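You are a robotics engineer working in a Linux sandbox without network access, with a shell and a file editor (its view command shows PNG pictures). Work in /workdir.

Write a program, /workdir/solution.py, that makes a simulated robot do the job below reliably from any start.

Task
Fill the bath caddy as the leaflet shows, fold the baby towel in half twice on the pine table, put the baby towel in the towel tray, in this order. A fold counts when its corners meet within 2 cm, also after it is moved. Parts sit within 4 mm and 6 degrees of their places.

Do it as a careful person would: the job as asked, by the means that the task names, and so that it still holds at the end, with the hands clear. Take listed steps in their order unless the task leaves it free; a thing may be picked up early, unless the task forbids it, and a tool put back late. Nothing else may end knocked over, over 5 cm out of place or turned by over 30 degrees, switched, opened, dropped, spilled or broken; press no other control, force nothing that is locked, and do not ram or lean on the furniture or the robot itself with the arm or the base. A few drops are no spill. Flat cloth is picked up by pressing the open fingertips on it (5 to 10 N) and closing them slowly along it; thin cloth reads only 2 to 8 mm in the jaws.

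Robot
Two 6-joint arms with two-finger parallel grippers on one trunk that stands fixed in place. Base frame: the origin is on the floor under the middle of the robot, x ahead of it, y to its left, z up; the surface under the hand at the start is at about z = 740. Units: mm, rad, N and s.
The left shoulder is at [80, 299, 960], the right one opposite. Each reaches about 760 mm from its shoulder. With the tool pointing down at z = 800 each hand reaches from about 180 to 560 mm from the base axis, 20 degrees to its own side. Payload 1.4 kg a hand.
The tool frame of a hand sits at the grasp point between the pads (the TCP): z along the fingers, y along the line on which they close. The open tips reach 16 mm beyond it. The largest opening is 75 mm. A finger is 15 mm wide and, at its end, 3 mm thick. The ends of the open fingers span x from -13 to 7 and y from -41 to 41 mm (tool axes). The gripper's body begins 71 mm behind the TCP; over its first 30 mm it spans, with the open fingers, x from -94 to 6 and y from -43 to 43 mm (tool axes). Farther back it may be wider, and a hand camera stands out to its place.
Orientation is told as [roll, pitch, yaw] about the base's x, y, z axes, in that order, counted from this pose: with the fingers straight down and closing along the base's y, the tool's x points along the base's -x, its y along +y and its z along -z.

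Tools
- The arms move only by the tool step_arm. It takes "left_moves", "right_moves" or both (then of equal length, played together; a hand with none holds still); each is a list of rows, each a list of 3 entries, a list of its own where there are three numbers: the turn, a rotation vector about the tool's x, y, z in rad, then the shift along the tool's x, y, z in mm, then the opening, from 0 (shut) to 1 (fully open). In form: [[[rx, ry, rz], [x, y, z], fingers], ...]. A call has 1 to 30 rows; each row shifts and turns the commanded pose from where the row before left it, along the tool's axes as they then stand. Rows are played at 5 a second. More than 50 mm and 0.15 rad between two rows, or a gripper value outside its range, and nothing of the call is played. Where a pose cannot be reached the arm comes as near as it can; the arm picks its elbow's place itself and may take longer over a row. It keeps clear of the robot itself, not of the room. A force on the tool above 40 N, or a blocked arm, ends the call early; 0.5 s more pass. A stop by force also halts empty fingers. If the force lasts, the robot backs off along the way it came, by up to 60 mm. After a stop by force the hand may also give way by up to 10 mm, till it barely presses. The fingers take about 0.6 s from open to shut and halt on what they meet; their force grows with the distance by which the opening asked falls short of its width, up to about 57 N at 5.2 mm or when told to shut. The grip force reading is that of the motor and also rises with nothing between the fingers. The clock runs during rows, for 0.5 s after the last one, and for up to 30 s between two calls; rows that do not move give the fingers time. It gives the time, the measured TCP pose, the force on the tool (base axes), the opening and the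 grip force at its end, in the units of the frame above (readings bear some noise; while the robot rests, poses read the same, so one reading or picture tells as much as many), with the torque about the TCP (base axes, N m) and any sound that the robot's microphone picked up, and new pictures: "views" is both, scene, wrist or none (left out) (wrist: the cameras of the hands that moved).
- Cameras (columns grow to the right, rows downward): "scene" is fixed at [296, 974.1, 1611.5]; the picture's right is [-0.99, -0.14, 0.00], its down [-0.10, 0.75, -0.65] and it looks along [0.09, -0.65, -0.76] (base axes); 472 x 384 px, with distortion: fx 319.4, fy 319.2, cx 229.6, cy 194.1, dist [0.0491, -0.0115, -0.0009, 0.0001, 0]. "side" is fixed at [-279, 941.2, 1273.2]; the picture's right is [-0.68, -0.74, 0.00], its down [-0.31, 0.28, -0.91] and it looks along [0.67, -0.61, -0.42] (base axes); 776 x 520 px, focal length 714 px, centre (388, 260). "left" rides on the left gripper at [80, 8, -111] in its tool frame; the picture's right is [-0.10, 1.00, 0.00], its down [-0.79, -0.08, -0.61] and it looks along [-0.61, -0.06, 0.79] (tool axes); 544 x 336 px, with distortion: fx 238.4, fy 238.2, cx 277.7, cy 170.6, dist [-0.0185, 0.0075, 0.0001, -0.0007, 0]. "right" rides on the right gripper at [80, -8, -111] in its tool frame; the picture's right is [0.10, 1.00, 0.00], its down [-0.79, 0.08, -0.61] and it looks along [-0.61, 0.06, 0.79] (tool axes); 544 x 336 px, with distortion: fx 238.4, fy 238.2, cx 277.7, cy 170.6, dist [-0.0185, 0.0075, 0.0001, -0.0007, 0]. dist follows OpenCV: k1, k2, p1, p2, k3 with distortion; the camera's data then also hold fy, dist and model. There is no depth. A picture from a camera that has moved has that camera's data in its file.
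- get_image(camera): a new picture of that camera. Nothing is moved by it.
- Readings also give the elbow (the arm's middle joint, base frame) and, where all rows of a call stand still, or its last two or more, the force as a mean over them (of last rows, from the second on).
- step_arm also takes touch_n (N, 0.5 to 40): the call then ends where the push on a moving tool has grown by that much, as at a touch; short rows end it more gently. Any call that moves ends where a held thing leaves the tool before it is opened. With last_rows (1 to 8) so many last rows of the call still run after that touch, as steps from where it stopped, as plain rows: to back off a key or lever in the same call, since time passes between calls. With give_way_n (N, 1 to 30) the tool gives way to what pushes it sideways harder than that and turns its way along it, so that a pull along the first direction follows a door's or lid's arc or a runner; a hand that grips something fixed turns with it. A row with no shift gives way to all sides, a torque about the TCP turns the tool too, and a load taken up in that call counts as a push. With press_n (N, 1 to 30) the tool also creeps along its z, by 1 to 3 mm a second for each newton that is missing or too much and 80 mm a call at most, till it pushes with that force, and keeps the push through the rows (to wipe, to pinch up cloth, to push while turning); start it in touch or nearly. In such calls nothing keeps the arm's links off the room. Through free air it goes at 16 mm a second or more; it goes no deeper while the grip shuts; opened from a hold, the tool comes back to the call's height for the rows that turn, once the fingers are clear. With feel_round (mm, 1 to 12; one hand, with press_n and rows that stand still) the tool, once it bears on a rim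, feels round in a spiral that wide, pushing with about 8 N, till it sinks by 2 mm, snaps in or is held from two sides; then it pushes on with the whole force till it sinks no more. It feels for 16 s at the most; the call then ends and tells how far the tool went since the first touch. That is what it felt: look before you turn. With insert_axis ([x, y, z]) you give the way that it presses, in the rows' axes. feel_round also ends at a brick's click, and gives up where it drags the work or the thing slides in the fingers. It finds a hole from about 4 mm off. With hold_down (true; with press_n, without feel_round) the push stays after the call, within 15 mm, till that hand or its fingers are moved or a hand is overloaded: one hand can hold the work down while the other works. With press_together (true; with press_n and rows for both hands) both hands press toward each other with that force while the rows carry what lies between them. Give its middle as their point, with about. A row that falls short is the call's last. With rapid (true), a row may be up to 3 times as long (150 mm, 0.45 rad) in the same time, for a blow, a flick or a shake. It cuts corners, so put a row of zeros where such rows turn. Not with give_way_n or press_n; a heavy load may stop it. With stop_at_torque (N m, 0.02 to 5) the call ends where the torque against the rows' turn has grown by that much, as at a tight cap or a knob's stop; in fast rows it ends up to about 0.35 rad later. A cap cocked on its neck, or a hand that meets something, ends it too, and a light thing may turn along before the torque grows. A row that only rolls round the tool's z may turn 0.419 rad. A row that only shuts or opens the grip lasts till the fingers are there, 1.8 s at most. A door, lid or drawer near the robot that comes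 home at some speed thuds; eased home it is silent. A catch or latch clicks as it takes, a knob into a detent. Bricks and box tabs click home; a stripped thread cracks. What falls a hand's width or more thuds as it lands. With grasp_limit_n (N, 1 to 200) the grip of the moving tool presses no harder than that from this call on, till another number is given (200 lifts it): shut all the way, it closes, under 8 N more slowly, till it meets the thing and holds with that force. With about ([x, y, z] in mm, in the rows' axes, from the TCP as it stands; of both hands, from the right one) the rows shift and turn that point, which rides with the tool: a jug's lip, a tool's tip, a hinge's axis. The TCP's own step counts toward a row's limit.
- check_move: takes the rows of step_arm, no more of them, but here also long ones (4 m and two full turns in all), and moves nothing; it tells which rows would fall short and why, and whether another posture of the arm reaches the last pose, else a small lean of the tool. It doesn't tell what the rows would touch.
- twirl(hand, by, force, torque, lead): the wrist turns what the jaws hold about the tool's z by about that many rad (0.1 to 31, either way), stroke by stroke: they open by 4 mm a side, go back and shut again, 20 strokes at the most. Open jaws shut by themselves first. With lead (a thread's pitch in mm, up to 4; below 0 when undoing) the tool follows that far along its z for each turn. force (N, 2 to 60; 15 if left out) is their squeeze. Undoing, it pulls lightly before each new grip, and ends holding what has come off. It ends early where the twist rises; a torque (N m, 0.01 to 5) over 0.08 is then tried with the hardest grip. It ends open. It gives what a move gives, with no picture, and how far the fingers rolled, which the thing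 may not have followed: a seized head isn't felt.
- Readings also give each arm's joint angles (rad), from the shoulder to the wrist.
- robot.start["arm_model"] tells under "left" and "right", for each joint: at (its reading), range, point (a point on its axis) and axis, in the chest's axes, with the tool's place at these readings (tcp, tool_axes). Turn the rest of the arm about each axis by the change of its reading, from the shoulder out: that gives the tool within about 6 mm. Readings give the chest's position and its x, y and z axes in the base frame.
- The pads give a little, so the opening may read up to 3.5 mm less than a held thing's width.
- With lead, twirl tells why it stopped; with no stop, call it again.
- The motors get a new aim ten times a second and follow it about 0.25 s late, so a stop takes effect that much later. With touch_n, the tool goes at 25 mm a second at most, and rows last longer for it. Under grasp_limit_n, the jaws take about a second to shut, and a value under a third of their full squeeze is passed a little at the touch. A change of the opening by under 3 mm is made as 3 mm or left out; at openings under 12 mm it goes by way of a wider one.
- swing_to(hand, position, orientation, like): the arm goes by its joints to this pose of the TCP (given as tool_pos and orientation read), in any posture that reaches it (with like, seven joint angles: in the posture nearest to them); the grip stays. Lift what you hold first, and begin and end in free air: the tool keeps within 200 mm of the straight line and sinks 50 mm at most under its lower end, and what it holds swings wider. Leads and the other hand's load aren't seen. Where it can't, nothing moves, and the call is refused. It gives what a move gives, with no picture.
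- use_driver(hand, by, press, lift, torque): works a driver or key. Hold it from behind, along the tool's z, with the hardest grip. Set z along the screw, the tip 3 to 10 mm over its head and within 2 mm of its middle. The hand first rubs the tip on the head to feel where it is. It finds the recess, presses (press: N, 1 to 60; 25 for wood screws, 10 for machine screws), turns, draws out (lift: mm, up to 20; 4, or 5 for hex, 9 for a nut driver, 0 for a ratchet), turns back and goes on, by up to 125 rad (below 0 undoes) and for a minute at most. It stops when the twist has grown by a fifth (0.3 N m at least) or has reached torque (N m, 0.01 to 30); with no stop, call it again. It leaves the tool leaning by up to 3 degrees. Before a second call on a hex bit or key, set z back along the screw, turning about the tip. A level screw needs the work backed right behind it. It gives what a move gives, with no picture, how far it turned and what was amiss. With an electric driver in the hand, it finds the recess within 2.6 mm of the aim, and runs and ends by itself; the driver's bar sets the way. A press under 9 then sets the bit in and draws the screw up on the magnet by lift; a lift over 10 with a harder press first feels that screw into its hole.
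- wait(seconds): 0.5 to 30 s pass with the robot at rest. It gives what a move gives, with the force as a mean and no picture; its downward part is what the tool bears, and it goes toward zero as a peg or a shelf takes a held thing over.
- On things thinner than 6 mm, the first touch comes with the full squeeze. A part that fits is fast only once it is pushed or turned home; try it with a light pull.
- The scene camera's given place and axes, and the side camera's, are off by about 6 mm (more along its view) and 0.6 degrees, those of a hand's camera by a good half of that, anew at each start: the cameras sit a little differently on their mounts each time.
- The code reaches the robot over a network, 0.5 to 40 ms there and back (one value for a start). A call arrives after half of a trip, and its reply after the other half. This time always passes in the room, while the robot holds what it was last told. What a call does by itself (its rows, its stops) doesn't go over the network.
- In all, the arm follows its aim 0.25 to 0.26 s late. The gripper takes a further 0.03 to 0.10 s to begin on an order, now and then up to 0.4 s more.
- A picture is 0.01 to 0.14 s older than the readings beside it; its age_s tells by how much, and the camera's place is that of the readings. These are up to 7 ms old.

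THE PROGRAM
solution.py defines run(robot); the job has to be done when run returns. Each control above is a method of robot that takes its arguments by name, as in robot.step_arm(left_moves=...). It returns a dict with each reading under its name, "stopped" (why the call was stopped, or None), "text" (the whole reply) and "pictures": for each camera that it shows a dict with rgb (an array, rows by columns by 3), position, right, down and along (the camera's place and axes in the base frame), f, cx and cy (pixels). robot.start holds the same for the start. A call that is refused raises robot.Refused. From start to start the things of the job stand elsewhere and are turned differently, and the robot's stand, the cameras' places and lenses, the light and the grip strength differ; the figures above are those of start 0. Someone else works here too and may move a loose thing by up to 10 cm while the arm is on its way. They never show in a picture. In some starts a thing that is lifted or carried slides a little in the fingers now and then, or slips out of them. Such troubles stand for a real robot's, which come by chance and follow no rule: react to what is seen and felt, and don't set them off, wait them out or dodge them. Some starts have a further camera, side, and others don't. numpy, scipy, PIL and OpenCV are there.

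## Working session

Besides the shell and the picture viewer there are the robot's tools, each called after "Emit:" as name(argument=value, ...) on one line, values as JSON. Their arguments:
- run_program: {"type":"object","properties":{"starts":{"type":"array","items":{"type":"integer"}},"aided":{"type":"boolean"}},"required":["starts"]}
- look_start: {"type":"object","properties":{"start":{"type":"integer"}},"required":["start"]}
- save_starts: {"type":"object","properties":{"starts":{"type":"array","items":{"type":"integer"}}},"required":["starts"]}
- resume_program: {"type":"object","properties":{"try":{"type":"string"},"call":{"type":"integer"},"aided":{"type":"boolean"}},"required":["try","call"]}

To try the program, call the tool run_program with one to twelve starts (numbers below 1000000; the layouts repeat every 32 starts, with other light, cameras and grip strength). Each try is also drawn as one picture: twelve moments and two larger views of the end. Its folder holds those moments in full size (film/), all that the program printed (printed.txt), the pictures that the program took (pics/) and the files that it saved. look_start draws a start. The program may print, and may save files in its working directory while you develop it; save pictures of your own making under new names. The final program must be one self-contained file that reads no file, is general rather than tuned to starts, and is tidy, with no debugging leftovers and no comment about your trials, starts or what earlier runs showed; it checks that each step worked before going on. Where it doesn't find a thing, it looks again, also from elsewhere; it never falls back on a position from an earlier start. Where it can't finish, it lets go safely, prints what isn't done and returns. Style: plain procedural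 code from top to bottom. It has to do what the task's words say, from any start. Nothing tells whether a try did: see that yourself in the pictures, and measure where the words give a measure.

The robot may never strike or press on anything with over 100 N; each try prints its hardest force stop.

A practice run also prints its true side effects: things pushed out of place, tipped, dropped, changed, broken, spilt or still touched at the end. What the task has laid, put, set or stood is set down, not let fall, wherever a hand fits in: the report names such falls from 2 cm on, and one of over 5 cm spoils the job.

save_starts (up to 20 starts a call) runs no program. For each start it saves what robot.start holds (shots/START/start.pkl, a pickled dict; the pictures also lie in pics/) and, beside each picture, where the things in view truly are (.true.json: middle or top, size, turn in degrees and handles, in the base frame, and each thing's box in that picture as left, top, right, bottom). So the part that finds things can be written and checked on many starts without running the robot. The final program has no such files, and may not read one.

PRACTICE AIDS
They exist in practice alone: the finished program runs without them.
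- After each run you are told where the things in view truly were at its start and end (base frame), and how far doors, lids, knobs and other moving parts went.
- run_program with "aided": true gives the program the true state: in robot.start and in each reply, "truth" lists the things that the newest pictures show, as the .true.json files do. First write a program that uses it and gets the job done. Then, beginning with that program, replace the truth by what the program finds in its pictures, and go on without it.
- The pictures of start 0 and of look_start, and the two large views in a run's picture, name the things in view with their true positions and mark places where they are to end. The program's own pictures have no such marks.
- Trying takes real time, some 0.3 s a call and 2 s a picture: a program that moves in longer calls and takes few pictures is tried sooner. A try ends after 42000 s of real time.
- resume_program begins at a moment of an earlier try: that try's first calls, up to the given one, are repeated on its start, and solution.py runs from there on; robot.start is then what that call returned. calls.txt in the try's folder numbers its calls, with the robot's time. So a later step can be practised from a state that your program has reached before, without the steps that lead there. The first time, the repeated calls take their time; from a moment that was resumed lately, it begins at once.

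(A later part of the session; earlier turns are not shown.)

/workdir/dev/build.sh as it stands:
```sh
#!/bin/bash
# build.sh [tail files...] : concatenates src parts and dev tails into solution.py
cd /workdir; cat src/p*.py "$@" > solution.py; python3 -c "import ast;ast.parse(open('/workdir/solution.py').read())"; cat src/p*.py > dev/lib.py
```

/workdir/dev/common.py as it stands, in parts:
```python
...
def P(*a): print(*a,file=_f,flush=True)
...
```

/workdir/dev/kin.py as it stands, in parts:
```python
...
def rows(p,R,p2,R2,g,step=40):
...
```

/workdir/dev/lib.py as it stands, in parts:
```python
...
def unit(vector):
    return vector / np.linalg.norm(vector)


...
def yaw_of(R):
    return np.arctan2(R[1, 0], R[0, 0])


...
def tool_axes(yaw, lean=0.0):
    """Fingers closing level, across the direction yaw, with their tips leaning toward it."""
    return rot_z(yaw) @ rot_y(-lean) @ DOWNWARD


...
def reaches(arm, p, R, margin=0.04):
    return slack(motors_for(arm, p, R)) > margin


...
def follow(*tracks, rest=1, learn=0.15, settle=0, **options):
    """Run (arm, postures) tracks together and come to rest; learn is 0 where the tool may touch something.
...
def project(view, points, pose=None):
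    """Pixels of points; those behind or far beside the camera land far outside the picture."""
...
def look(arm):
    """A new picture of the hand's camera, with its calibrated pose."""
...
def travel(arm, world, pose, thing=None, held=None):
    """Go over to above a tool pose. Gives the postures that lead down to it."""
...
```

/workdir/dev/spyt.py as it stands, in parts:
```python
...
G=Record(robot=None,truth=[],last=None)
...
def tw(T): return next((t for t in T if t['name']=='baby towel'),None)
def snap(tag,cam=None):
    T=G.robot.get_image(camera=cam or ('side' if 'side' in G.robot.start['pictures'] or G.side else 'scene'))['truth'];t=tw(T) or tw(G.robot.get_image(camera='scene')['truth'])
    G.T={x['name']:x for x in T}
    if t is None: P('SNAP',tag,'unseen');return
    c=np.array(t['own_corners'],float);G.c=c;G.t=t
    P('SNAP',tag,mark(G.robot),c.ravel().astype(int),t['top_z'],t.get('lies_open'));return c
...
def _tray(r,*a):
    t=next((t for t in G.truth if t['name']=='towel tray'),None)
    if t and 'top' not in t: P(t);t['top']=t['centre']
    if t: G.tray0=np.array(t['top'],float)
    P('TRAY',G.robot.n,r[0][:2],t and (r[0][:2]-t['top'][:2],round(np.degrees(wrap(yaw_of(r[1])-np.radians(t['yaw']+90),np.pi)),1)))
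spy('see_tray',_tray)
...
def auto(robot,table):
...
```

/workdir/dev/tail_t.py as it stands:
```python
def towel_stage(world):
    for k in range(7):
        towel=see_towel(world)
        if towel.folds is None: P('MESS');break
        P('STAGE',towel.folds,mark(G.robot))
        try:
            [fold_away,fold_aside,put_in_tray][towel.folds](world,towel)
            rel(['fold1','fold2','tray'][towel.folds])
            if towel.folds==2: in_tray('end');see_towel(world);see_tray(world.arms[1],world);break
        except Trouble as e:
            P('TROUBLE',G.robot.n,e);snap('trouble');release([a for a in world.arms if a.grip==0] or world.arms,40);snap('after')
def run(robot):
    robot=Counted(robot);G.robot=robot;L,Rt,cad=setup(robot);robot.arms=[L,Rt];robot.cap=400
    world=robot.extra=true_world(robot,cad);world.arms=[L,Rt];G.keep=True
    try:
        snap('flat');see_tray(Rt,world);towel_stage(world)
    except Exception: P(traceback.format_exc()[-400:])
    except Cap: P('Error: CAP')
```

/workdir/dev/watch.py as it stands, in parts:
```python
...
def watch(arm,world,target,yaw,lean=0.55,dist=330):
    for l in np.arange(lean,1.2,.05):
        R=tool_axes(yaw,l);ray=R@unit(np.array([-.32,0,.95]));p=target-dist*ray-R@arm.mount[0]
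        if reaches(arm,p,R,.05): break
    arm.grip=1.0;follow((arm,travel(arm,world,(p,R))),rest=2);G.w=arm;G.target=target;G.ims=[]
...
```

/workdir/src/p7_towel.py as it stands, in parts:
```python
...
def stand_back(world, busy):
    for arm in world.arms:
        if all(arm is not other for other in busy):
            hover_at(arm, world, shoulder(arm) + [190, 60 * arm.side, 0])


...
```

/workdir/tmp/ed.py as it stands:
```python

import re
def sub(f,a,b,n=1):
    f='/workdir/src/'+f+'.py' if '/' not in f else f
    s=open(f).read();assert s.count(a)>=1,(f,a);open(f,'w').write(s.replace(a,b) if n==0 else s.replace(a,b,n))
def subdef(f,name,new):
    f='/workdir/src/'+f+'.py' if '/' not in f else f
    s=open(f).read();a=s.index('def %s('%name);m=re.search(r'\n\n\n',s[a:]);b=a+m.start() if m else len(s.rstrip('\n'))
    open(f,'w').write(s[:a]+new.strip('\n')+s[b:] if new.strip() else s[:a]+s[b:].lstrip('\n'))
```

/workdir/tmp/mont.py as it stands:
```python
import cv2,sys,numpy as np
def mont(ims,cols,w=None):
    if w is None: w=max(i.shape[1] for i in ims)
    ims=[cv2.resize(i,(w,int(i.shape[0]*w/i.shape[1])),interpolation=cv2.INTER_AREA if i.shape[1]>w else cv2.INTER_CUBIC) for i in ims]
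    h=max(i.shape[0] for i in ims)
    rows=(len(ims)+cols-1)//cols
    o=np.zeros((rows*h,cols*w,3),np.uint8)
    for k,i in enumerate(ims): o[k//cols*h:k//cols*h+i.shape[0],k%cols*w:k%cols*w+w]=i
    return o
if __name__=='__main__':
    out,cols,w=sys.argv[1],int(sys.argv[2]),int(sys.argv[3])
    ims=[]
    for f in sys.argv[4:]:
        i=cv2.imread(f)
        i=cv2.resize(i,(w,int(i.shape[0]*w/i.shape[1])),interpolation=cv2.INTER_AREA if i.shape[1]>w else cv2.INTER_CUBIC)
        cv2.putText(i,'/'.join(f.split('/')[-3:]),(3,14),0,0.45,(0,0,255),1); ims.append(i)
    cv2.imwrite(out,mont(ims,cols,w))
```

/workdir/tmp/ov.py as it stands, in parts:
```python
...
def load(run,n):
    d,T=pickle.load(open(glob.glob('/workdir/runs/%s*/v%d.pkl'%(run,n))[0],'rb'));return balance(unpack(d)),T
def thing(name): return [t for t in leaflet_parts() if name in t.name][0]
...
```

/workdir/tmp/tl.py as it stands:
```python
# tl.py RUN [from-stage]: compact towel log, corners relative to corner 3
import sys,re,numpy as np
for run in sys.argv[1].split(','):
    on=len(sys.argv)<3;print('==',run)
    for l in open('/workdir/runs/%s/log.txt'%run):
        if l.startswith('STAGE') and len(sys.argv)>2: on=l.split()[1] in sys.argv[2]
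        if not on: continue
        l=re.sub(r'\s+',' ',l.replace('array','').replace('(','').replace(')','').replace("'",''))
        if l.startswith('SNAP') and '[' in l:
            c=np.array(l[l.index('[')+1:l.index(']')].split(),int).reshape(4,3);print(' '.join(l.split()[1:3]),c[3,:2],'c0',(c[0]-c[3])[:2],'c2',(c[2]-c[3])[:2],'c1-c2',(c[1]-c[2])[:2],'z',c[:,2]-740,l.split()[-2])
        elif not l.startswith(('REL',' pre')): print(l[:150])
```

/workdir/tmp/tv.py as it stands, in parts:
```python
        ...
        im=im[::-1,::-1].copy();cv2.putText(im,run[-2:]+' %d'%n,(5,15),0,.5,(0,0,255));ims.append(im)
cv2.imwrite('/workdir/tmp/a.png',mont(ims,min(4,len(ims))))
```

```bash
cd /workdir && sed -i 's/for k in range(7):/for k in range(5):/' dev/tail_t.py && dev/build.sh dev/common.py dev/spyt.py dev/tail_t.py && python3 -m pyflakes solution.py 2>/dev/null | head
```

```text
(no output)
```

Emit:
run_program(starts=[9,12,15,18,19,20,23,26], aided=true)

```text
start 9: the program ran to its end; ended at 293 s after 200 calls; force stops 0; side effects: none; picture: runs/059_start9/film.png
truly, at the start (base frame, mm): bath caddy middle [472.0, 343.0, 760.0], turned 91.0 degrees; bath foam bottle middle [541.0, 531.0, 802.0], turned 93.0 degrees; shampoo bottle middle [327.0, 718.0, 799.0], turned 21.0 degrees; body milk bottle middle [541.0, 587.0, 794.0], turned -12.0 degrees; massage oil bottle middle [227.0, 472.0, 789.0], turned -21.0 degrees; caddy divider middle [291.0, 609.0, 769.0], turned -74.0 degrees; caddy divider middle [305.0, 559.0, 769.0], turned -74.0 degrees; baby soap middle [277.0, 318.0, 752.0], turned 53.0 degrees; cream jar middle [317.0, 424.0, 763.0], turned 111.0 degrees; little duck middle [402.0, 662.0, 764.0], turned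 -44.0 degrees; baby hairbrush middle [291.0, 219.0, 805.0], turned -95.0 degrees; bath thermometer middle [353.0, 217.0, 797.0], turned -95.0 degrees; baby towel middle [441.0, 36.0, 745.0], its own corners [[271.0, 164.0, 743.0], [274.0, -95.0, 743.0], [610.0, -70.0, 743.0], [610.0, 156.0, 743.0]], 95% lying open; pine table top [595.0, 200.0, 740.0], turned -90.0 degrees; towel tray top [494.0, -277.0, 744.0], turned -69.0 degrees; brush block middle [323.0, 219.0, 756.0], turned -95.0 degrees
truly, at the end (base frame, mm): bath caddy middle [472.0, 343.0, 760.0], turned 91.0 degrees; bath foam bottle middle [541.0, 531.0, 802.0], turned 93.0 degrees; shampoo bottle middle [327.0, 718.0, 799.0], turned 21.0 degrees; body milk bottle middle [541.0, 587.0, 794.0], turned -12.0 degrees; massage oil bottle middle [227.0, 472.0, 789.0], turned -21.0 degrees; caddy divider middle [291.0, 609.0, 769.0], turned -74.0 degrees; caddy divider middle [305.0, 559.0, 769.0], turned -74.0 degrees; baby soap middle [277.0, 318.0, 752.0], turned 53.0 degrees; cream jar middle [317.0, 424.0, 763.0], turned 111.0 degrees; little duck middle [402.0, 662.0, 764.0], turned -44.0 degrees; baby hairbrush middle [291.0, 219.0, 805.0], turned -95.0 degrees; bath thermometer middle [353.0, 217.0, 797.0], turned -95.0 degrees; baby towel middle [501.0, -281.0, 756.0], its own corners [[558.0, -196.0, 752.0], [554.0, -192.0, 756.0], [556.0, -216.0, 768.0], [561.0, -197.0, 747.0]], 27% lying open; pine table top [595.0, 200.0, 740.0], turned -90.0 degrees; towel tray top [494.0, -277.0, 744.0], turned -69.0 degrees; brush block middle [323.0, 219.0, 756.0], turned -95.0 degrees

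start 12: the program ran to its end; ended at 339 s after 227 calls; force stops 0; side effects: none; picture: runs/059_start12/film.png
truly, at the start (base frame, mm): bath caddy middle [484.0, 403.0, 760.0], turned 88.0 degrees; bath foam bottle middle [523.0, 753.0, 802.0], turned 4.0 degrees; shampoo bottle middle [447.0, 830.0, 799.0], turned -149.0 degrees; body milk bottle middle [346.0, 830.0, 794.0], turned 177.0 degrees; massage oil bottle middle [540.0, 575.0, 789.0], turned -28.0 degrees; caddy divider middle [381.0, 669.0, 769.0], turned -87.0 degrees; caddy divider middle [384.0, 618.0, 769.0], turned -87.0 degrees; baby soap middle [271.0, 674.0, 752.0], turned -137.0 degrees; cream jar middle [339.0, 517.0, 763.0], turned 33.0 degrees; little duck middle [244.0, 572.0, 764.0], turned 155.0 degrees; baby hairbrush middle [219.0, 346.0, 805.0], turned -121.0 degrees; bath thermometer middle [274.0, 317.0, 797.0], turned -121.0 degrees; baby towel middle [360.0, 100.0, 745.0], its own corners [[191.0, 228.0, 743.0], [193.0, -31.0, 743.0], [529.0, -6.0, 743.0], [529.0, 219.0, 743.0]], 97% lying open; pine table top [545.0, 250.0, 740.0], turned -90.0 degrees; towel tray top [343.0, -177.0, 744.0], turned -110.0 degrees; brush block middle [247.0, 333.0, 756.0], turned -121.0 degrees
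truly, at the end (base frame, mm): bath caddy middle [484.0, 403.0, 760.0], turned 88.0 degrees; bath foam bottle middle [523.0, 753.0, 802.0], turned 4.0 degrees; shampoo bottle middle [447.0, 830.0, 799.0], turned -149.0 degrees; body milk bottle middle [346.0, 830.0, 794.0], turned 177.0 degrees; massage oil bottle middle [540.0, 575.0, 789.0], turned -28.0 degrees; caddy divider middle [381.0, 669.0, 769.0], turned -87.0 degrees; caddy divider middle [384.0, 618.0, 769.0], turned -87.0 degrees; baby soap middle [271.0, 674.0, 752.0], turned -137.0 degrees; cream jar middle [339.0, 517.0, 763.0], turned 33.0 degrees; little duck middle [244.0, 572.0, 764.0], turned 155.0 degrees; baby hairbrush middle [219.0, 346.0, 805.0], turned -121.0 degrees; bath thermometer middle [274.0, 317.0, 797.0], turned -121.0 degrees; baby towel middle [338.0, -187.0, 756.0], its own corners [[436.0, -156.0, 753.0], [432.0, -145.0, 755.0], [417.0, -159.0, 766.0], [440.0, -164.0, 747.0]], 28% lying open; pine table top [545.0, 250.0, 740.0], turned -90.0 degrees; towel tray top [343.0, -177.0, 744.0], turned -110.0 degrees; towel tray middle [343.0, -177.0, 754.0], turned -110.0 degrees

start 15: the program ran to its end; ended at 330 s after 226 calls; force stops 0; side effects: none; picture: runs/059_start15/film.png
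truly, at the start (base frame, mm): bath caddy middle [432.0, 366.0, 760.0], turned 100.0 degrees; bath foam bottle middle [578.0, 606.0, 802.0], turned 145.0 degrees; shampoo bottle middle [360.0, 625.0, 799.0], turned 96.0 degrees; body milk bottle middle [386.0, 683.0, 794.0], turned -97.0 degrees; massage oil bottle middle [491.0, 627.0, 789.0], turned 46.0 degrees; caddy divider middle [278.0, 672.0, 769.0], turned -91.0 degrees; caddy divider middle [278.0, 620.0, 769.0], turned -91.0 degrees; baby soap middle [467.0, 737.0, 752.0], turned 118.0 degrees; cream jar middle [238.0, 376.0, 763.0], turned -82.0 degrees; little duck middle [207.0, 449.0, 764.0], turned -124.0 degrees; baby hairbrush middle [233.0, 216.0, 805.0], turned -66.0 degrees; bath thermometer middle [289.0, 243.0, 797.0], turned -66.0 degrees; baby towel middle [360.0, 50.0, 745.0], its own corners [[191.0, 178.0, 743.0], [193.0, -81.0, 743.0], [529.0, -56.0, 743.0], [529.0, 169.0, 743.0]], 97% lying open; pine table top [545.0, 200.0, 740.0], turned -90.0 degrees; towel tray top [398.0, -196.0, 744.0], turned -84.0 degrees; brush block middle [261.0, 231.0, 756.0], turned -66.0 degrees
truly, at the end (base frame, mm): bath caddy middle [432.0, 366.0, 760.0], turned 100.0 degrees; bath foam bottle middle [578.0, 606.0, 802.0], turned 145.0 degrees; shampoo bottle middle [360.0, 625.0, 799.0], turned 96.0 degrees; body milk bottle middle [386.0, 683.0, 794.0], turned -97.0 degrees; massage oil bottle middle [491.0, 627.0, 789.0], turned 46.0 degrees; caddy divider middle [278.0, 672.0, 769.0], turned -91.0 degrees; caddy divider middle [278.0, 620.0, 769.0], turned -91.0 degrees; baby soap middle [467.0, 737.0, 752.0], turned 118.0 degrees; cream jar middle [238.0, 376.0, 763.0], turned -82.0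 degrees; little duck middle [207.0, 449.0, 764.0], turned -124.0 degrees; baby hairbrush middle [233.0, 216.0, 805.0], turned -66.0 degrees; bath thermometer middle [289.0, 243.0, 797.0], turned -66.0 degrees; baby towel middle [412.0, -212.0, 756.0], its own corners [[493.0, -149.0, 753.0], [487.0, -142.0, 753.0], [477.0, -164.0, 767.0], [497.0, -152.0, 747.0]], 28% lying open; pine table top [545.0, 200.0, 740.0], turned -90.0 degrees; towel tray top [400.0, -206.0, 744.0], turned -85.0 degrees; towel tray middle [400.0, -206.0, 754.0], turned -85.0 degrees

start 18: the program ran to its end; ended at 336 s after 229 calls; force stops 1, the hardest at 45 N; side effects: none; picture: runs/059_start18/film.png
truly, at the start (base frame, mm): bath caddy middle [492.0, 425.0, 760.0], turned -98.0 degrees; bath foam bottle middle [597.0, 729.0, 802.0], turned 87.0 degrees; shampoo bottle middle [433.0, 609.0, 799.0], turned -11.0 degrees; body milk bottle middle [359.0, 558.0, 794.0], turned -136.0 degrees; massage oil bottle middle [365.0, 407.0, 789.0], turned 169.0 degrees; caddy divider middle [317.0, 724.0, 769.0], turned -87.0 degrees; caddy divider middle [319.0, 672.0, 769.0], turned -87.0 degrees; baby soap middle [217.0, 711.0, 752.0], turned 177.0 degrees; cream jar middle [215.0, 570.0, 763.0], turned 36.0 degrees; little duck middle [253.0, 446.0, 764.0], turned -166.0 degrees; baby hairbrush middle [203.0, 316.0, 805.0], turned -70.0 degrees; bath thermometer middle [260.0, 340.0, 797.0], turned -70.0 degrees; baby towel middle [384.0, 155.0, 745.0], its own corners [[211.0, 279.0, 743.0], [220.0, 19.0, 743.0], [555.0, 53.0, 743.0], [550.0, 279.0, 743.0]], 95% lying open; pine table top [545.0, 300.0, 740.0], turned -90.0 degrees; towel tray top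 [381.0, -110.0, 744.0], turned -76.0 degrees; towel tray middle [381.0, -110.0, 754.0], turned -76.0 degrees
truly, at the end (base frame, mm): bath caddy middle [492.0, 425.0, 760.0], turned -98.0 degrees; bath foam bottle middle [597.0, 729.0, 802.0], turned 87.0 degrees; shampoo bottle middle [433.0, 609.0, 799.0], turned -11.0 degrees; body milk bottle middle [359.0, 558.0, 794.0], turned -136.0 degrees; massage oil bottle middle [365.0, 407.0, 789.0], turned 169.0 degrees; caddy divider middle [317.0, 724.0, 769.0], turned -87.0 degrees; caddy divider middle [319.0, 672.0, 769.0], turned -87.0 degrees; baby soap middle [217.0, 711.0, 752.0], turned 177.0 degrees; cream jar middle [215.0, 570.0, 763.0], turned 36.0 degrees; little duck middle [253.0, 446.0, 764.0], turned -166.0 degrees; baby hairbrush middle [203.0, 316.0, 805.0], turned -70.0 degrees; bath thermometer middle [260.0, 340.0, 797.0], turned -70.0 degrees; baby towel middle [382.0, -125.0, 757.0], its own corners [[443.0, -43.0, 753.0], [438.0, -39.0, 756.0], [421.0, -57.0, 767.0], [450.0, -50.0, 747.0]], 27% lying open; pine table top [545.0, 300.0, 740.0], turned -90.0 degrees; towel tray top [383.0, -113.0, 744.0], turned -76.0 degrees; towel tray middle [383.0, -113.0, 754.0], turned -76.0 degrees
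While working the jaws: stopped in row 1 (left hand): the force on the tool passed its limit at 45 N (the readings are from after the stop); the commanded pose is now the measured one

start 19: the program ran to its end; ended at 314 s after 215 calls; force stops 0; side effects: none; picture: runs/059_start19/film.png
truly, at the start (base frame, mm): bath caddy middle [559.0, 358.0, 760.0], turned -90.0 degrees; bath foam bottle middle [680.0, 443.0, 802.0], turned -100.0 degrees; shampoo bottle middle [680.0, 542.0, 799.0], turned 16.0 degrees; body milk bottle middle [313.0, 601.0, 794.0], turned -131.0 degrees; massage oil bottle middle [398.0, 331.0, 789.0], turned -97.0 degrees; caddy divider middle [434.0, 567.0, 769.0], turned -96.0 degrees; caddy divider middle [429.0, 516.0, 769.0], turned -96.0 degrees; baby soap middle [534.0, 633.0, 752.0], turned 151.0 degrees; cream jar middle [347.0, 451.0, 763.0], turned -85.0 degrees; little duck middle [551.0, 539.0, 764.0], turned 176.0 degrees; baby hairbrush middle [345.0, 252.0, 805.0], turned -110.0 degrees; bath thermometer middle [405.0, 233.0, 797.0], turned -110.0 degrees; baby towel middle [575.0, 58.0, 745.0], its own corners [[410.0, 192.0, 743.0], [403.0, -67.0, 743.0], [740.0, -54.0, 743.0], [748.0, 172.0, 743.0]], 95% lying open; pine table top [695.0, 200.0, 740.0], turned -90.0 degrees; towel tray top [543.0, -216.0, 744.0], turned -103.0 degrees; brush block middle [376.0, 244.0, 756.0], turned -110.0 degrees
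truly, at the end (base frame, mm): bath caddy middle [559.0, 358.0, 760.0], turned -90.0 degrees; bath foam bottle middle [680.0, 443.0, 802.0], turned -100.0 degrees; shampoo bottle middle [680.0, 542.0, 799.0], turned 16.0 degrees; body milk bottle middle [313.0, 601.0, 794.0], turned -131.0 degrees; massage oil bottle middle [398.0, 331.0, 789.0], turned -97.0 degrees; caddy divider middle [434.0, 567.0, 769.0], turned -96.0 degrees; caddy divider middle [429.0, 516.0, 769.0], turned -96.0 degrees; baby soap middle [534.0, 633.0, 752.0], turned 151.0 degrees; cream jar middle [347.0, 451.0, 763.0], turned -85.0 degrees; little duck middle [551.0, 539.0, 764.0], turned 176.0 degrees; baby hairbrush middle [345.0, 252.0, 805.0], turned -110.0 degrees; bath thermometer middle [405.0, 233.0, 797.0], turned -110.0 degrees; baby towel middle [535.0, -230.0, 756.0], its own corners [[624.0, -179.0, 754.0], [610.0, -164.0, 760.0], [607.0, -188.0, 768.0], [630.0, -183.0, 747.0]], 28% lying open; pine table top [695.0, 200.0, 740.0], turned -90.0 degrees; towel tray top [543.0, -216.0, 744.0], turned -103.0 degrees; brush block middle [376.0, 244.0, 756.0], turned -110.0 degrees

start 20: the program ran to its end; ended at 293 s after 207 calls; force stops 0; side effects: none; picture: runs/059_start20/film.png
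truly, at the start (base frame, mm): bath caddy middle [529.0, 210.0, 760.0], turned -75.0 degrees; bath foam bottle middle [444.0, 414.0, 802.0], turned 134.0 degrees; shampoo bottle middle [536.0, 462.0, 799.0], turned -142.0 degrees; body milk bottle middle [675.0, 499.0, 794.0], turned -14.0 degrees; massage oil bottle middle [287.0, 279.0, 789.0], turned 171.0 degrees; caddy divider middle [338.0, 492.0, 769.0], turned -91.0 degrees; caddy divider middle [336.0, 440.0, 769.0], turned -91.0 degrees; baby soap middle [563.0, 586.0, 752.0], turned 81.0 degrees; cream jar middle [352.0, 350.0, 763.0], turned 124.0 degrees; little duck middle [377.0, 270.0, 764.0], turned -147.0 degrees; baby hairbrush middle [293.0, 188.0, 805.0], turned -93.0 degrees; bath thermometer middle [355.0, 188.0, 797.0], turned -93.0 degrees; baby towel middle [475.0, -85.0, 745.0], its own corners [[309.0, 48.0, 743.0], [305.0, -212.0, 743.0], [641.0, -196.0, 743.0], [647.0, 30.0, 743.0]], 96% lying open; pine table top [645.0, 50.0, 740.0], turned -90.0 degrees; towel tray top [532.0, -398.0, 744.0], turned -62.0 degrees; slotted block middle [337.0, 466.0, 750.0], turned -91.0 degrees
truly, at the end (base frame, mm): bath caddy middle [529.0, 210.0, 760.0], turned -75.0 degrees; bath foam bottle middle [444.0, 414.0, 802.0], turned 134.0 degrees; shampoo bottle middle [536.0, 462.0, 799.0], turned -142.0 degrees; body milk bottle middle [675.0, 499.0, 794.0], turned -14.0 degrees; massage oil bottle middle [287.0, 279.0, 789.0], turned 171.0 degrees; caddy divider middle [338.0, 492.0, 769.0], turned -91.0 degrees; caddy divider middle [336.0, 440.0, 769.0], turned -91.0 degrees; baby soap middle [563.0, 586.0, 752.0], turned 81.0 degrees; cream jar middle [352.0, 350.0, 763.0], turned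 124.0 degrees; little duck middle [377.0, 270.0, 764.0], turned -147.0 degrees; baby hairbrush middle [293.0, 188.0, 805.0], turned -93.0 degrees; bath thermometer middle [355.0, 188.0, 797.0], turned -93.0 degrees; baby towel middle [537.0, -399.0, 756.0], its own corners [[580.0, -309.0, 752.0], [579.0, -305.0, 757.0], [595.0, -324.0, 764.0], [583.0, -311.0, 747.0]], 27% lying open; pine table top [645.0, 50.0, 740.0], turned -90.0 degrees; towel tray top [532.0, -398.0, 744.0], turned -62.0 degrees; brush block middle [324.0, 189.0, 756.0], turned -93.0 degrees

start 23: the program ran to its end; ended at 290 s after 202 calls; force stops 0; side effects: none; picture: runs/059_start23/film.png
truly, at the start (base frame, mm): bath caddy middle [455.0, 316.0, 760.0], turned -90.0 degrees; bath foam bottle middle [570.0, 516.0, 802.0], turned -163.0 degrees; shampoo bottle middle [450.0, 691.0, 799.0], turned 79.0 degrees; body milk bottle middle [580.0, 331.0, 794.0], turned -60.0 degrees; massage oil bottle middle [331.0, 490.0, 789.0], turned 166.0 degrees; caddy divider middle [337.0, 619.0, 769.0], turned -100.0 degrees; caddy divider middle [328.0, 567.0, 769.0], turned -100.0 degrees; baby soap middle [528.0, 684.0, 752.0], turned 104.0 degrees; cream jar middle [269.0, 473.0, 763.0], turned 78.0 degrees; little duck middle [331.0, 347.0, 764.0], turned 6.0 degrees; baby hairbrush middle [253.0, 220.0, 805.0], turned -89.0 degrees; bath thermometer middle [315.0, 224.0, 797.0], turned -89.0 degrees; baby towel middle [449.0, 55.0, 745.0], its own corners [[274.0, 176.0, 743.0], [288.0, -83.0, 743.0], [622.0, -42.0, 743.0], [612.0, 183.0, 743.0]], 96% lying open; pine table top [595.0, 200.0, 740.0], turned -90.0 degrees; towel tray top [462.0, -248.0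, 744.0], turned -109.0 degrees; slotted block middle [333.0, 593.0, 750.0], turned -100.0 degrees
truly, at the end (base frame, mm): bath caddy middle [455.0, 316.0, 760.0], turned -90.0 degrees; bath foam bottle middle [570.0, 516.0, 802.0], turned -163.0 degrees; shampoo bottle middle [450.0, 691.0, 799.0], turned 79.0 degrees; body milk bottle middle [580.0, 331.0, 794.0], turned -60.0 degrees; massage oil bottle middle [331.0, 490.0, 789.0], turned 166.0 degrees; caddy divider middle [337.0, 619.0, 769.0], turned -100.0 degrees; caddy divider middle [328.0, 567.0, 769.0], turned -100.0 degrees; baby soap middle [528.0, 684.0, 752.0], turned 104.0 degrees; cream jar middle [269.0, 473.0, 763.0], turned 78.0 degrees; little duck middle [331.0, 347.0, 764.0], turned 6.0 degrees; baby hairbrush middle [253.0, 220.0, 805.0], turned -89.0 degrees; bath thermometer middle [315.0, 224.0, 797.0], turned -89.0 degrees; baby towel middle [460.0, -255.0, 756.0], its own corners [[556.0, -219.0, 753.0], [554.0, -219.0, 759.0], [549.0, -246.0, 765.0], [559.0, -225.0, 747.0]], 28% lying open; pine table top [595.0, 200.0, 740.0], turned -90.0 degrees; towel tray top [462.0, -248.0, 744.0], turned -109.0 degrees; brush block middle [284.0, 224.0, 756.0], turned -89.0 degrees

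start 26: the program ran to its end; ended at 282 s after 198 calls; force stops 0; side effects: none; picture: runs/059_start26/film.png
truly, at the start (base frame, mm): bath caddy middle [461.0, 380.0, 760.0], turned -92.0 degrees; bath foam bottle middle [580.0, 413.0, 802.0], turned 55.0 degrees; shampoo bottle middle [230.0, 625.0, 799.0], turned -108.0 degrees; body milk bottle middle [423.0, 564.0, 794.0], turned 53.0 degrees; massage oil bottle middle [243.0, 767.0, 789.0], turned -127.0 degrees; caddy divider middle [378.0, 685.0, 769.0], turned -90.0 degrees; caddy divider middle [378.0, 633.0, 769.0], turned -90.0 degrees; baby soap middle [311.0, 541.0, 752.0], turned -128.0 degrees; cream jar middle [554.0, 668.0, 763.0], turned 103.0 degrees; little duck middle [269.0, 459.0, 764.0], turned -1.0 degrees; baby hairbrush middle [259.0, 353.0, 805.0], turned -119.0 degrees; bath thermometer middle [315.0, 326.0, 797.0], turned -118.0 degrees; baby towel middle [421.0, 116.0, 745.0], its own corners [[246.0, 236.0, 743.0], [260.0, -23.0, 743.0], [594.0, 17.0, 743.0], [584.0, 243.0, 743.0]], 95% lying open; pine table top [595.0, 250.0, 740.0], turned -90.0 degrees; towel tray top [490.0, -232.0, 744.0], turned -120.0 degrees; towel tray middle [490.0, -232.0, 754.0], turned -120.0 degrees
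truly, at the end (base frame, mm): bath caddy middle [461.0, 380.0, 760.0], turned -92.0 degrees; bath foam bottle middle [580.0, 413.0, 802.0], turned 55.0 degrees; shampoo bottle middle [230.0, 625.0, 799.0], turned -108.0 degrees; body milk bottle middle [423.0, 564.0, 794.0], turned 53.0 degrees; massage oil bottle middle [243.0, 767.0, 789.0], turned -127.0 degrees; caddy divider middle [378.0, 685.0, 769.0], turned -90.0 degrees; caddy divider middle [378.0, 633.0, 769.0], turned -90.0 degrees; baby soap middle [311.0, 541.0, 752.0], turned -128.0 degrees; cream jar middle [554.0, 668.0, 763.0], turned 103.0 degrees; little duck middle [269.0, 459.0, 764.0], turned -1.0 degrees; baby hairbrush middle [259.0, 353.0, 805.0], turned -119.0 degrees; bath thermometer middle [315.0, 326.0, 797.0], turned -118.0 degrees; baby towel middle [486.0, -239.0, 756.0], its own corners [[588.0, -223.0, 753.0], [587.0, -216.0, 755.0], [569.0, -231.0, 768.0], [589.0, -235.0, 747.0]], 28% lying open; pine table top [595.0, 250.0, 740.0], turned -90.0 degrees; towel tray top [490.0, -232.0, 744.0], turned -120.0 degrees; towel tray middle [490.0, -232.0, 754.0], turned -120.0 degrees
```

```bash
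cd /workdir; cat > tmp/ts.py <<'E'
# ts.py RUN: per start, corners in the towel's own frame at each stage
import sys,re,glob,numpy as np
np.set_printoptions(precision=0,suppress=True,linewidth=200)
def f(v): return '(%3d %3d)'%tuple(np.round(v[:2]))
for run in sys.argv[1].split(','):
  for d in sorted(glob.glob('/workdir/runs/%s*'%run),key=lambda d:int(d.split('start')[-1])):
    out=[];stage=None;yaw=0;grip='';rows=[]
    L=open(d+'/log.txt').read().split('\n')
    for i,l in enumerate(L):
        if l.startswith('STAGE'): stage=int(l.split()[1]);n=l.split()[2]
        if l.startswith(' GRIP'): grip=re.sub(r"\[\('.*",'',l[5:]).strip()
        if l.startswith(('TROUBLE','REGAIN','MESS','Error','Trace')): rows.append('    '+l[:110])
        if l.startswith('SNAP') and '[' in l and l.split()[1] in('grip','fold1','fold2','tray'):
            tag=l.split()[1];c=np.array(l[l.index('[')+1:l.index(']')].split(),float).reshape(4,3)
            if tag=='fold1' or (tag=='grip' and stage==0):
                e=c[3]-c[2];yaw=np.arctan2(e[1],e[0])-np.pi/2
            a=yaw
            if tag=='tray':
                m=next((x for x in L[:i][::-1] if x.startswith('TRAY ')),'');t=re.search(r'yaw (\S+)',m);a=np.radians(float(t.group(1))) if t else yaw
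            R=np.array([[np.cos(a),-np.sin(a),0],[np.sin(a),np.cos(a),0],[0,0,1]]);r=(c-c[3])@R
            if stage==0:
                if tag=='fold1' and abs(r[0,0])<100: rows.append('  F1 @%s %s L%s R%s z%s'%(n,grip,f(r[0]),f(r[1]-r[2]),c[:2,2]-740))
            elif tag=='grip' and stage==1: g1='g L%s R%s'%(f(r[0]),f(r[1]-r[2]))
            else:
                mx=max(np.linalg.norm((p-q)[:2]) for p in c for q in c)
                rows.append('  %-5s @%s L2%s L3%s L4%s z%s max %2.0f %s'%(tag,n,f(r[0]),f(r[1]),f(r[2]),c[:3,2]-740,mx,(grip+' '+g1) if tag=='fold2' else grip if tag=='grip' else ''))
        if l.startswith('TRAYFIT'): rows.append('    '+re.sub(r'\s+',' ',re.sub(r'rel \[.*?\]','',l[12:]))[:100])
    print(d.split('/')[-1]);print('\n'.join(rows))
E
python3 - <<'E'
import sys;sys.path.insert(0,'/workdir/tmp')
from ed import *
sub('/workdir/dev/spyt.py',"P('TRAY',G.robot.n,r[0][:2],","P('TRAY',G.robot.n,r[0][:2],'yaw %.1f'%np.degrees(yaw_of(r[1])),")
E
python3 tmp/ts.py 059
```

```text
059_start9
  F1 @74 86 [3.2, 2.9] [0.2, 0.65] c2.3 L( -2   4) R( 12  14) z[ 9. 21.]
  fold2 @118 L2( -3   4) L3( -7   8) L4(-22  -7) z[ 8. 12. 25.] max 23 127 [3.4] [-0.3] c2.1 g L( -3   4) R( 21  16)
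  grip  @154 L2( -3   4) L3( -7   8) L4(-22 -11) z[ 8. 12. 24.] max 24 167 [7.4] [-0.1] c0.1
  tray  @154 L2( -3   1) L3( -7   5) L4( -4 -19) z[12. 16. 28.] max 24 
    box [-80 -76] [86 62] centre [ 5 -6 12] tray moved [0. 0.] 
    REGAIN 184 right None [59.  -3.8 28.2  5.8 57.4 50.3]
059_start12
  F1 @103 115 [2.7, 2.9] [-0.05, 0.25] c0.1 L( -8  12) R( 16  21) z[11. 20.]
  fold2 @146 L2( -8  11) L3(-18  14) L4(-33   3) z[ 8. 12. 23.] max 34 155 [3.8] [-0.25] c0.8 g L( -8  11) R( 24  18)
  grip  @182 L2( -8  11) L3(-17  16) L4(-33   3) z[ 8. 12. 23.] max 34 195 [8.3] [0.0] c0.0
  tray  @182 L2( -5   8) L3(-10  18) L4(-23   3) z[13. 15. 26.] max 24 
    box [-83 -75] [76 60] centre [ -1 -11 12] tray moved [0. 0.] 
059_start15
  F1 @101 113 [2.4, 3.2] [-0.05, 0.3] c0.9 L( -6   8) R( 17  18) z[11. 18.]
    REGAIN 147 left None [ -0.1  -5.   36.5 -27.2 -23.3 -14.6]
  fold2 @144 L2( -4   7) L3(-11  10) L4(-29  -1) z[ 8. 13. 22.] max 29 154 [4.0] [-0.45] c141.0 g L( -6   8) R( 25  16)
  grip  @181 L2( -6   8) L3(-11  11) L4(-32  -6) z[ 8. 13. 25.] max 32 194 [8.4] [0.0] c0.0
  tray  @181 L2( -4   3) L3(-11   9) L4(-19 -13) z[13. 13. 27.] max 24 
    box [-73 -79] [101 63] centre [11 -7 12] tray moved [0. 0.] 
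059_start18
    REGAIN 113 left stopped in row 1 (left hand): the force on the tool passed its limit at 45 N (the readings are
    REGAIN 114 right stopped in row 1 (left hand): the force on the tool passed its limit at 45 N (the readings ar
  F1 @100 116 [2.6, 2.6] [-0.2, 0.25] c0.1 L( -4  12) R( 18  23) z[10. 17.]
  fold2 @148 L2( -6  11) L3(-10  13) L4(-36   5) z[ 8. 13. 22.] max 36 157 [3.6] [-0.7] c22.7 g L( -5  11) R( 25  17)
  grip  @184 L2( -5  11) L3(-10  13) L4(-39   1) z[ 9. 14. 24.] max 39 197 [8.2] [-0.15] c0.3
  tray  @184 L2( -7   7) L3(-12  11) L4(-29  -8) z[13. 16. 27.] max 30 
    box [-87 -77] [73 58] centre [ -3 -11 13] tray moved [0. 0.] 
059_start19
    REGAIN 29 left None [  6.4  22.3 -26.8  22.8 -14.2  21.4]
  F1 @83 95 [2.3, 2.3] [-0.15, 0.15] c0.0 L( -7  11) R(  5  17) z[11.  9.]
  fold2 @126 L2( -8   1) L3(-22  12) L4(-31  -4) z[10. 16. 21.] max 31 135 [3.4] [-0.55] c3.2 g L( -9   1) R(  9   8)
  grip  @162 L2( -8   1) L3(-23  11) L4(-32  -6) z[10. 16. 24.] max 32 179 [7.5] [-0.25] c0.7
  tray  @162 L2( -6   4) L3(-21  18) L4(-23  -6) z[14. 20. 28.] max 28 
    box [-91 -84] [82 51] centre [ -4 -15 12] tray moved [0. 0.] 
059_start20
  F1 @77 90 [2.4, 2.9] [-0.15, 0.15] c0.0 L( -4   5) R(  4  14) z[10. 16.]
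  fold2 @122 L2( -4   5) L3( -5   8) L4( -9  -6) z[ 8. 13. 22.] max 15 131 [3.8] [-0.15] c0.5 g L( -4   5) R(  8  13)
  grip  @158 L2( -4   5) L3( -5   8) L4( -9  -6) z[ 8. 13. 23.] max 15 175 [8.2] [-0.35] c1.9
  tray  @158 L2( -3   2) L3( -4   6) L4( 12 -13) z[12. 17. 24.] max 25 
    box [-82 -75] [85 63] centre [ 3 -3 12] tray moved [0. 0.] 
059_start23
  F1 @73 85 [2.4, 2.4] [0.2, 0.65] c2.4 L( -6  10) R( 10  22) z[10. 11.]
  fold2 @117 L2( -6   9) L3( -6   3) L4(-14  -8) z[ 9. 15. 21.] max 20 126 [5.7] [0.15] c16.4 g L( -6   9) R( 12  16)
  grip  @153 L2( -7   9) L3( -6   3) L4(-15 -11) z[ 9. 15. 21.] max 22 166 [8.1] [0.0] c0.0
  tray  @153 L2( -3   6) L3( -5   6) L4(-11 -21) z[13. 19. 25.] max 28 
    box [-84 -78] [79 58] centre [ 0 -7 12] tray moved [0. 0.] 
059_start26
  F1 @74 86 [2.4, 2.7] [-0.1, 0.2] c0.0 L( -7  11) R( 19  25) z[11. 17.]
  fold2 @117 L2(-10  11) L3(-16  14) L4(-42   6) z[ 8. 12. 24.] max 42 126 [3.7] [-0.4] c1.9 g L(-10  10) R( 29  14)
  grip  @153 L2(-10  11) L3(-15  15) L4(-40   3) z[ 8. 12. 23.] max 40 166 [8.5] [-0.05] c0.1
  tray  @153 L2( -1  12) L3( -2  19) L4(-20   4) z[13. 15. 28.] max 23 
    box [-83 -76] [76 62] centre [ 0 -8 12] tray moved [0. 0.] 
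```

```bash
cd /workdir && cat tmp/tv.py; python3 tmp/tl.py 059_start26 012 | cut -c1-210; ls runs/059_start26/v*.pkl | tr '\n' ' '
```

```text
# tv.py RUN:n,n ... : zoomed crops of saved hand views round the towel, upright
from data import *
from mont import mont
ims=[]
for arg in sys.argv[1:]:
    run,idx=arg.split(':')
    have=sorted(int(f.split('/v')[-1][:-4]) for f in glob.glob('/workdir/runs/%s/v*.pkl'%run))
    for n in idx.split(','):
        n=min(have,key=lambda k:abs(k-int(n)))
        v,T=pickle.load(open('/workdir/runs/%s/v%s.pkl'%(run,n),'rb'));v=unpack(v);im=v.rgb[...,::-1].copy()
        t=next((t for t in T if t['name']=='baby towel'),None)
        if t is None: continue
        px=project(v,np.array(t['corners'],float)).clip(0,[543,335]);m=(px.min(0)+px.max(0))/2;w=min(max(np.ptp(px,axis=0)*[1,1.33])*1.35+20,440);m=m.clip([w/2,w*.375],[544-w/2,336-w*.375])
        im=cv2.resize(cv2.getRectSubPix(im,(int(w),int(w*.75)),(float(m[0]),float(m[1]))),(400,300),interpolation=cv2.INTER_CUBIC)
        for k,q in enumerate(project(v,np.array(t['own_corners'],float))):
            x,y=((q-m)*400/int(w)+[200,150]).clip(-999,999).astype(int);cv2.circle(im,(int(x),int(y)),2,[(0,255,0),(0,255,255),(0,0,255),(255,255,255)][k],-1)
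        im=im[::-1,::-1].copy();cv2.putText(im,run[-2:]+' %d'%n,(5,15),0,.5,(0,0,255));ims.append(im)
cv2.imwrite('/workdir/tmp/a.png',mont(ims,min(4,len(ims))))
== 059_start26
STAGE 0 74 
 EDGE 74 [249.8 106.1] yaw 2.5 half 126.1 moved [ 3. -0.1] true [0, 2, 130, 1, 5, -129] 
 lane -26 
 EDGE 83 [250.3 107.3] yaw 2.1 half 128.6 moved [0.6 1.2] true [0, 0, 129, 1, 5, -131] 
 GRIP 86 [2.4, 2.7] [-0.1, 0.2] c0.0 [l, [-5.3, 1.9, -1.4], [10.3, -9.6], r, [-1.4, -3.1, 0.9], [ 9. , 20.2]] 
grip 87 [571 236] c0 [-314   -3] c2 [ -10 -259] c1-c2 [-292   14] z [6 1 3 3] 758.0
 CARRY 88 [l, 2.4, [-0.2, -5.5, 0.7], [20.1, -9.2], r, 2.7, [ 2.2, 10.6, 1.9], [ 4.2, 20. ]] 
carry 89 [571 236] c0 [-314    0] c2 [ -10 -259] c1-c2 [-290   15] z [18 14  3  3] 766.0
 CARRY 90 [l, 2.4, [ 6.7, -5.6, 0.5], [ 0.4, -10. ], r, 2.7, [4.1, 9.4, 2.1], [-0.9, 19.8]] 
carry 91 [476 214] c0 [-236   -8] c2 [   5 -259] c1-c2 [-229    6] z [163 159   3   3] 912.0
 EDGE 95 [476.9 84. ] yaw 1.0 half 126.5 moved [-4.9 5.9] true [2, -2, 129, 3, -1, -130] 
 CARRY 96 [l, 2.4, [ 2.6, -8.3, 1. ], [ 0.2, -10. ], r, 2.7, [2.8, 8.5, 1.8], [-0.3, 19.9]] 
carry 97 [476 214] c0 [-26  11] c2 [   5 -259] c1-c2 [-22  26] z [41 37  3  3] 789.0
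fold1 101 [476 214] c0 [-7 11] c2 [   5 -259] c1-c2 [19 25] z [11 17  3  3] 759.0
 BOX 117 [399.4 84. ] 5.7 [175.7 269.5] 1 
STAGE 1 117 
 EDGE 117 [412.1 -45.7] yaw 4.7 half 82.7 moved [6.3 0.4] true [1, 18, -90, 2, -5, -69] 
 EDGE 123 [413.5 -46.2] yaw -0.0 half 82.7 moved [-0.6 -1.3] true [1, 26, -86, 2, 1, -67] 
 GRIP 126 [3.7] [-0.4] c1.9 [l, [-2.8, 2.3, 3.9], [38.9, 22.8]] 
grip 127 [476 206] c0 [-10  10] c2 [  -2 -252] c1-c2 [29 15] z [11 12  3  3] 763.0
 CARRY 128 [l, 3.7, [-1.8, 3.4, -2.8], [38.9, -0. ]] 
carry 129 [476 206] c0 [-9 11] c2 [ -16 -160] c1-c2 [22 -6] z [ 11 107 113   3] 863.0
 EDGE 131 [388. 207.4] yaw 7.3 half 84.4 moved [18.8 -3.3] true [0, 1, 80, 3, 13, 87] 
 CARRY 132 [l, 3.7, [-5.1, 2.3, -0.3], [40.4, -8.7]] 
carry 133 [477 206] c0 [-10  11] c2 [-34 -21] c1-c2 [12 33] z [11 21 57  3] 805.0
fold2 137 [477 206] c0 [-10  11] c2 [-42   5] c1-c2 [26  9] z [ 8 12 24  3] 790.0
 BOX 153 [393.8 143.5] 5.0 [179.1 147.2] 2 
STAGE 2 153 
TRAY 157 [ 479. -239.3] [-11. , -7.3], np.float64-0.8 
 EDGE 157 [398.2 72.2] yaw 7.5 half 84.5 moved [ 3.1 -1.1] true [] 
 EDGE 163 [396.7 73.1] yaw 7.3 half 84.5 moved [1.1 1.4] true [] 
 GRIP 166 [8.5] [-0.05] c0.1 [r, [ 1.6, -1.4, 0.5], [ 1.2, 29.9]] 
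grip 167 [480 193] c0 [-10  11] c2 [-40   2] c1-c2 [25 13] z [ 8 12 23  3] 785.0
 CARRY 168 [r, 7.5, [0.4, 6.8, 2.1], [ 1.2, 29.9]] 
carry 169 [480 173] c0 [-10  10] c2 [-38  -1] c1-c2 [23 15] z [ 8 12 23  3] 789.0
 CARRY 170 [r, 7.5, [ 0.5, 1.5, -1.5], [19.4, 22.8]] 
carry 171 [ 646 -140] c0 [ 1 15] c2 [-16  12] c1-c2 [16 11] z [ 7  9 23  3] 838.0
 CARRY 172 [r, 7.5, [6.7, 8.4, 6.7], [14.4, 14.5]] 
carry 173 [ 586 -238] c0 [-1 12] c2 [-20   4] c1-c2 [19 15] z [12 15 28  7] 793.0
tray 177 [ 589 -235] c0 [-1 12] c2 [-20   4] c1-c2 [18 15] z [13 15 28  7] 774.0
TRAYFIT end box [-83 -76] [76 62] centre [ 0 -8 12] rel [ -6 9 -11 15 -19 -6] tray moved [0. 0.] 
 BOX 194 [ 483.4 -249.4] -31.0 [195.8 140.9] 2 
TRAY 198 [ 479.4 -239.2] [-10.6, -7.2], np.float64-0.8 
runs/059_start26/v105.pkl runs/059_start26/v109.pkl runs/059_start26/v113.pkl runs/059_start26/v117.pkl runs/059_start26/v123.pkl runs/059_start26/v131.pkl runs/059_start26/v141.pkl runs/059_start26/v145.pkl runs/059_start26/v149.pkl runs/059_start26/v153.pkl runs/059_start26/v157.pkl runs/059_start26/v163.pkl runs/059_start26/v182.pkl runs/059_start26/v186.pkl runs/059_start26/v190.pkl runs/059_start26/v194.pkl runs/059_start26/v198.pkl runs/059_start26/v58.pkl runs/059_start26/v62.pkl runs/059_start26/v66.pkl runs/059_start26/v70.pkl runs/059_start26/v74.pkl runs/059_start26/v81.pkl runs/059_start26/v83.pkl runs/059_start26/v93.pkl runs/059_start26/v95.pkl 
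```

```bash
cd /workdir/tmp && python3 tv.py 059_start26:95,105,109,113,117,123,131,141,149,153,157,163
```

```text
(no output)
```

View /workdir/tmp/a.png

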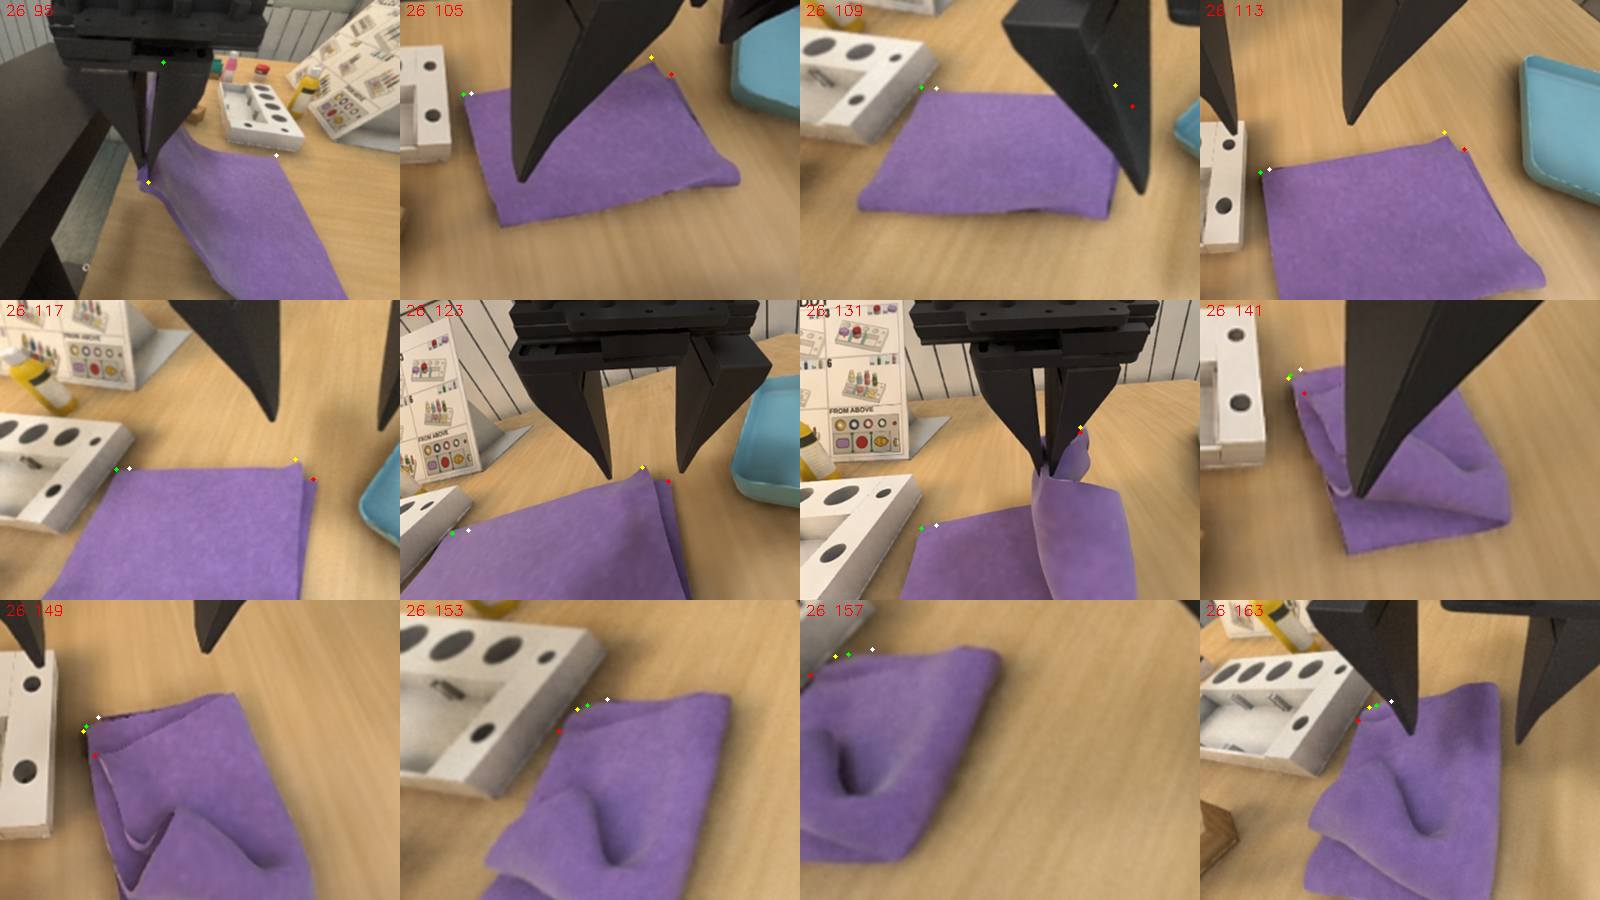

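```bash
cd /workdir && cat > dev/tail_f.py <<'E'
def full(arm,tag):
    v=look(arm);t=tw(G.truth);im=cv2.resize(v.rgb[...,::-1],None,fx=1.45,fy=1.45,interpolation=cv2.INTER_CUBIC)
    if t:
        for k,px in enumerate(project(v,np.array(t['own_corners'],float))): cv2.circle(im,tuple(int(x) for x in (px*1.45).clip(-99,999)),3,[(0,255,0),(0,255,255),(0,0,255),(255,255,255)][k],-1)
    im=im[::-1,::-1].copy();cv2.putText(im,tag,(5,15),0,.5,(0,0,255));G.ims.append(im);from mont import mont;cv2.imwrite('watch.png',mont(G.ims,2,788))
def run(robot):
    robot,L,Rt=auto(robot,[('059_start26',117)]);world=robot.extra;G.keep=False;G.quiet=True;G.ims=[]
    try:
        c=snap('a')
        for arm,other,yaws in((Rt,L,(1.6,2.2)),(L,Rt,(-1.6,-2.2))):
            stand_back(world,[arm])
            for yaw in yaws:
                target=c[1]+[0,40,0] if arm is Rt else c[0]-[0,60,0]
                for lean in (.5,.4,.3,.2,.1,0,-.1,-.2,-.3):
                    R=tool_axes(yaw,lean);ray=R@unit(np.array([-.25,0.35*arm.side,.95]));p=target-215*ray-R@arm.mount[0]
                    if reaches(arm,p,R,.03): break
                else: P('no',yaw);continue
                arm.grip=1.0;follow((arm,travel(arm,world,(p,R))),rest=2);full(arm,'%s %.1f %.1f'%(arm.hand,yaw,lean))
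    except Exception: P(traceback.format_exc()[-600:])
E
python3 - <<'E'
s=open('/workdir/dev/tail_f.py').read();a=s.index('def full');b=s.index('def run');open('/workdir/dev/watch.py','a').write(s[a:b]);open('/workdir/dev/tail_f.py','w').write(s[b:])
E
dev/build.sh dev/common.py dev/spyt.py dev/watch.py dev/tail_f.py
```

```text
(no output)
```

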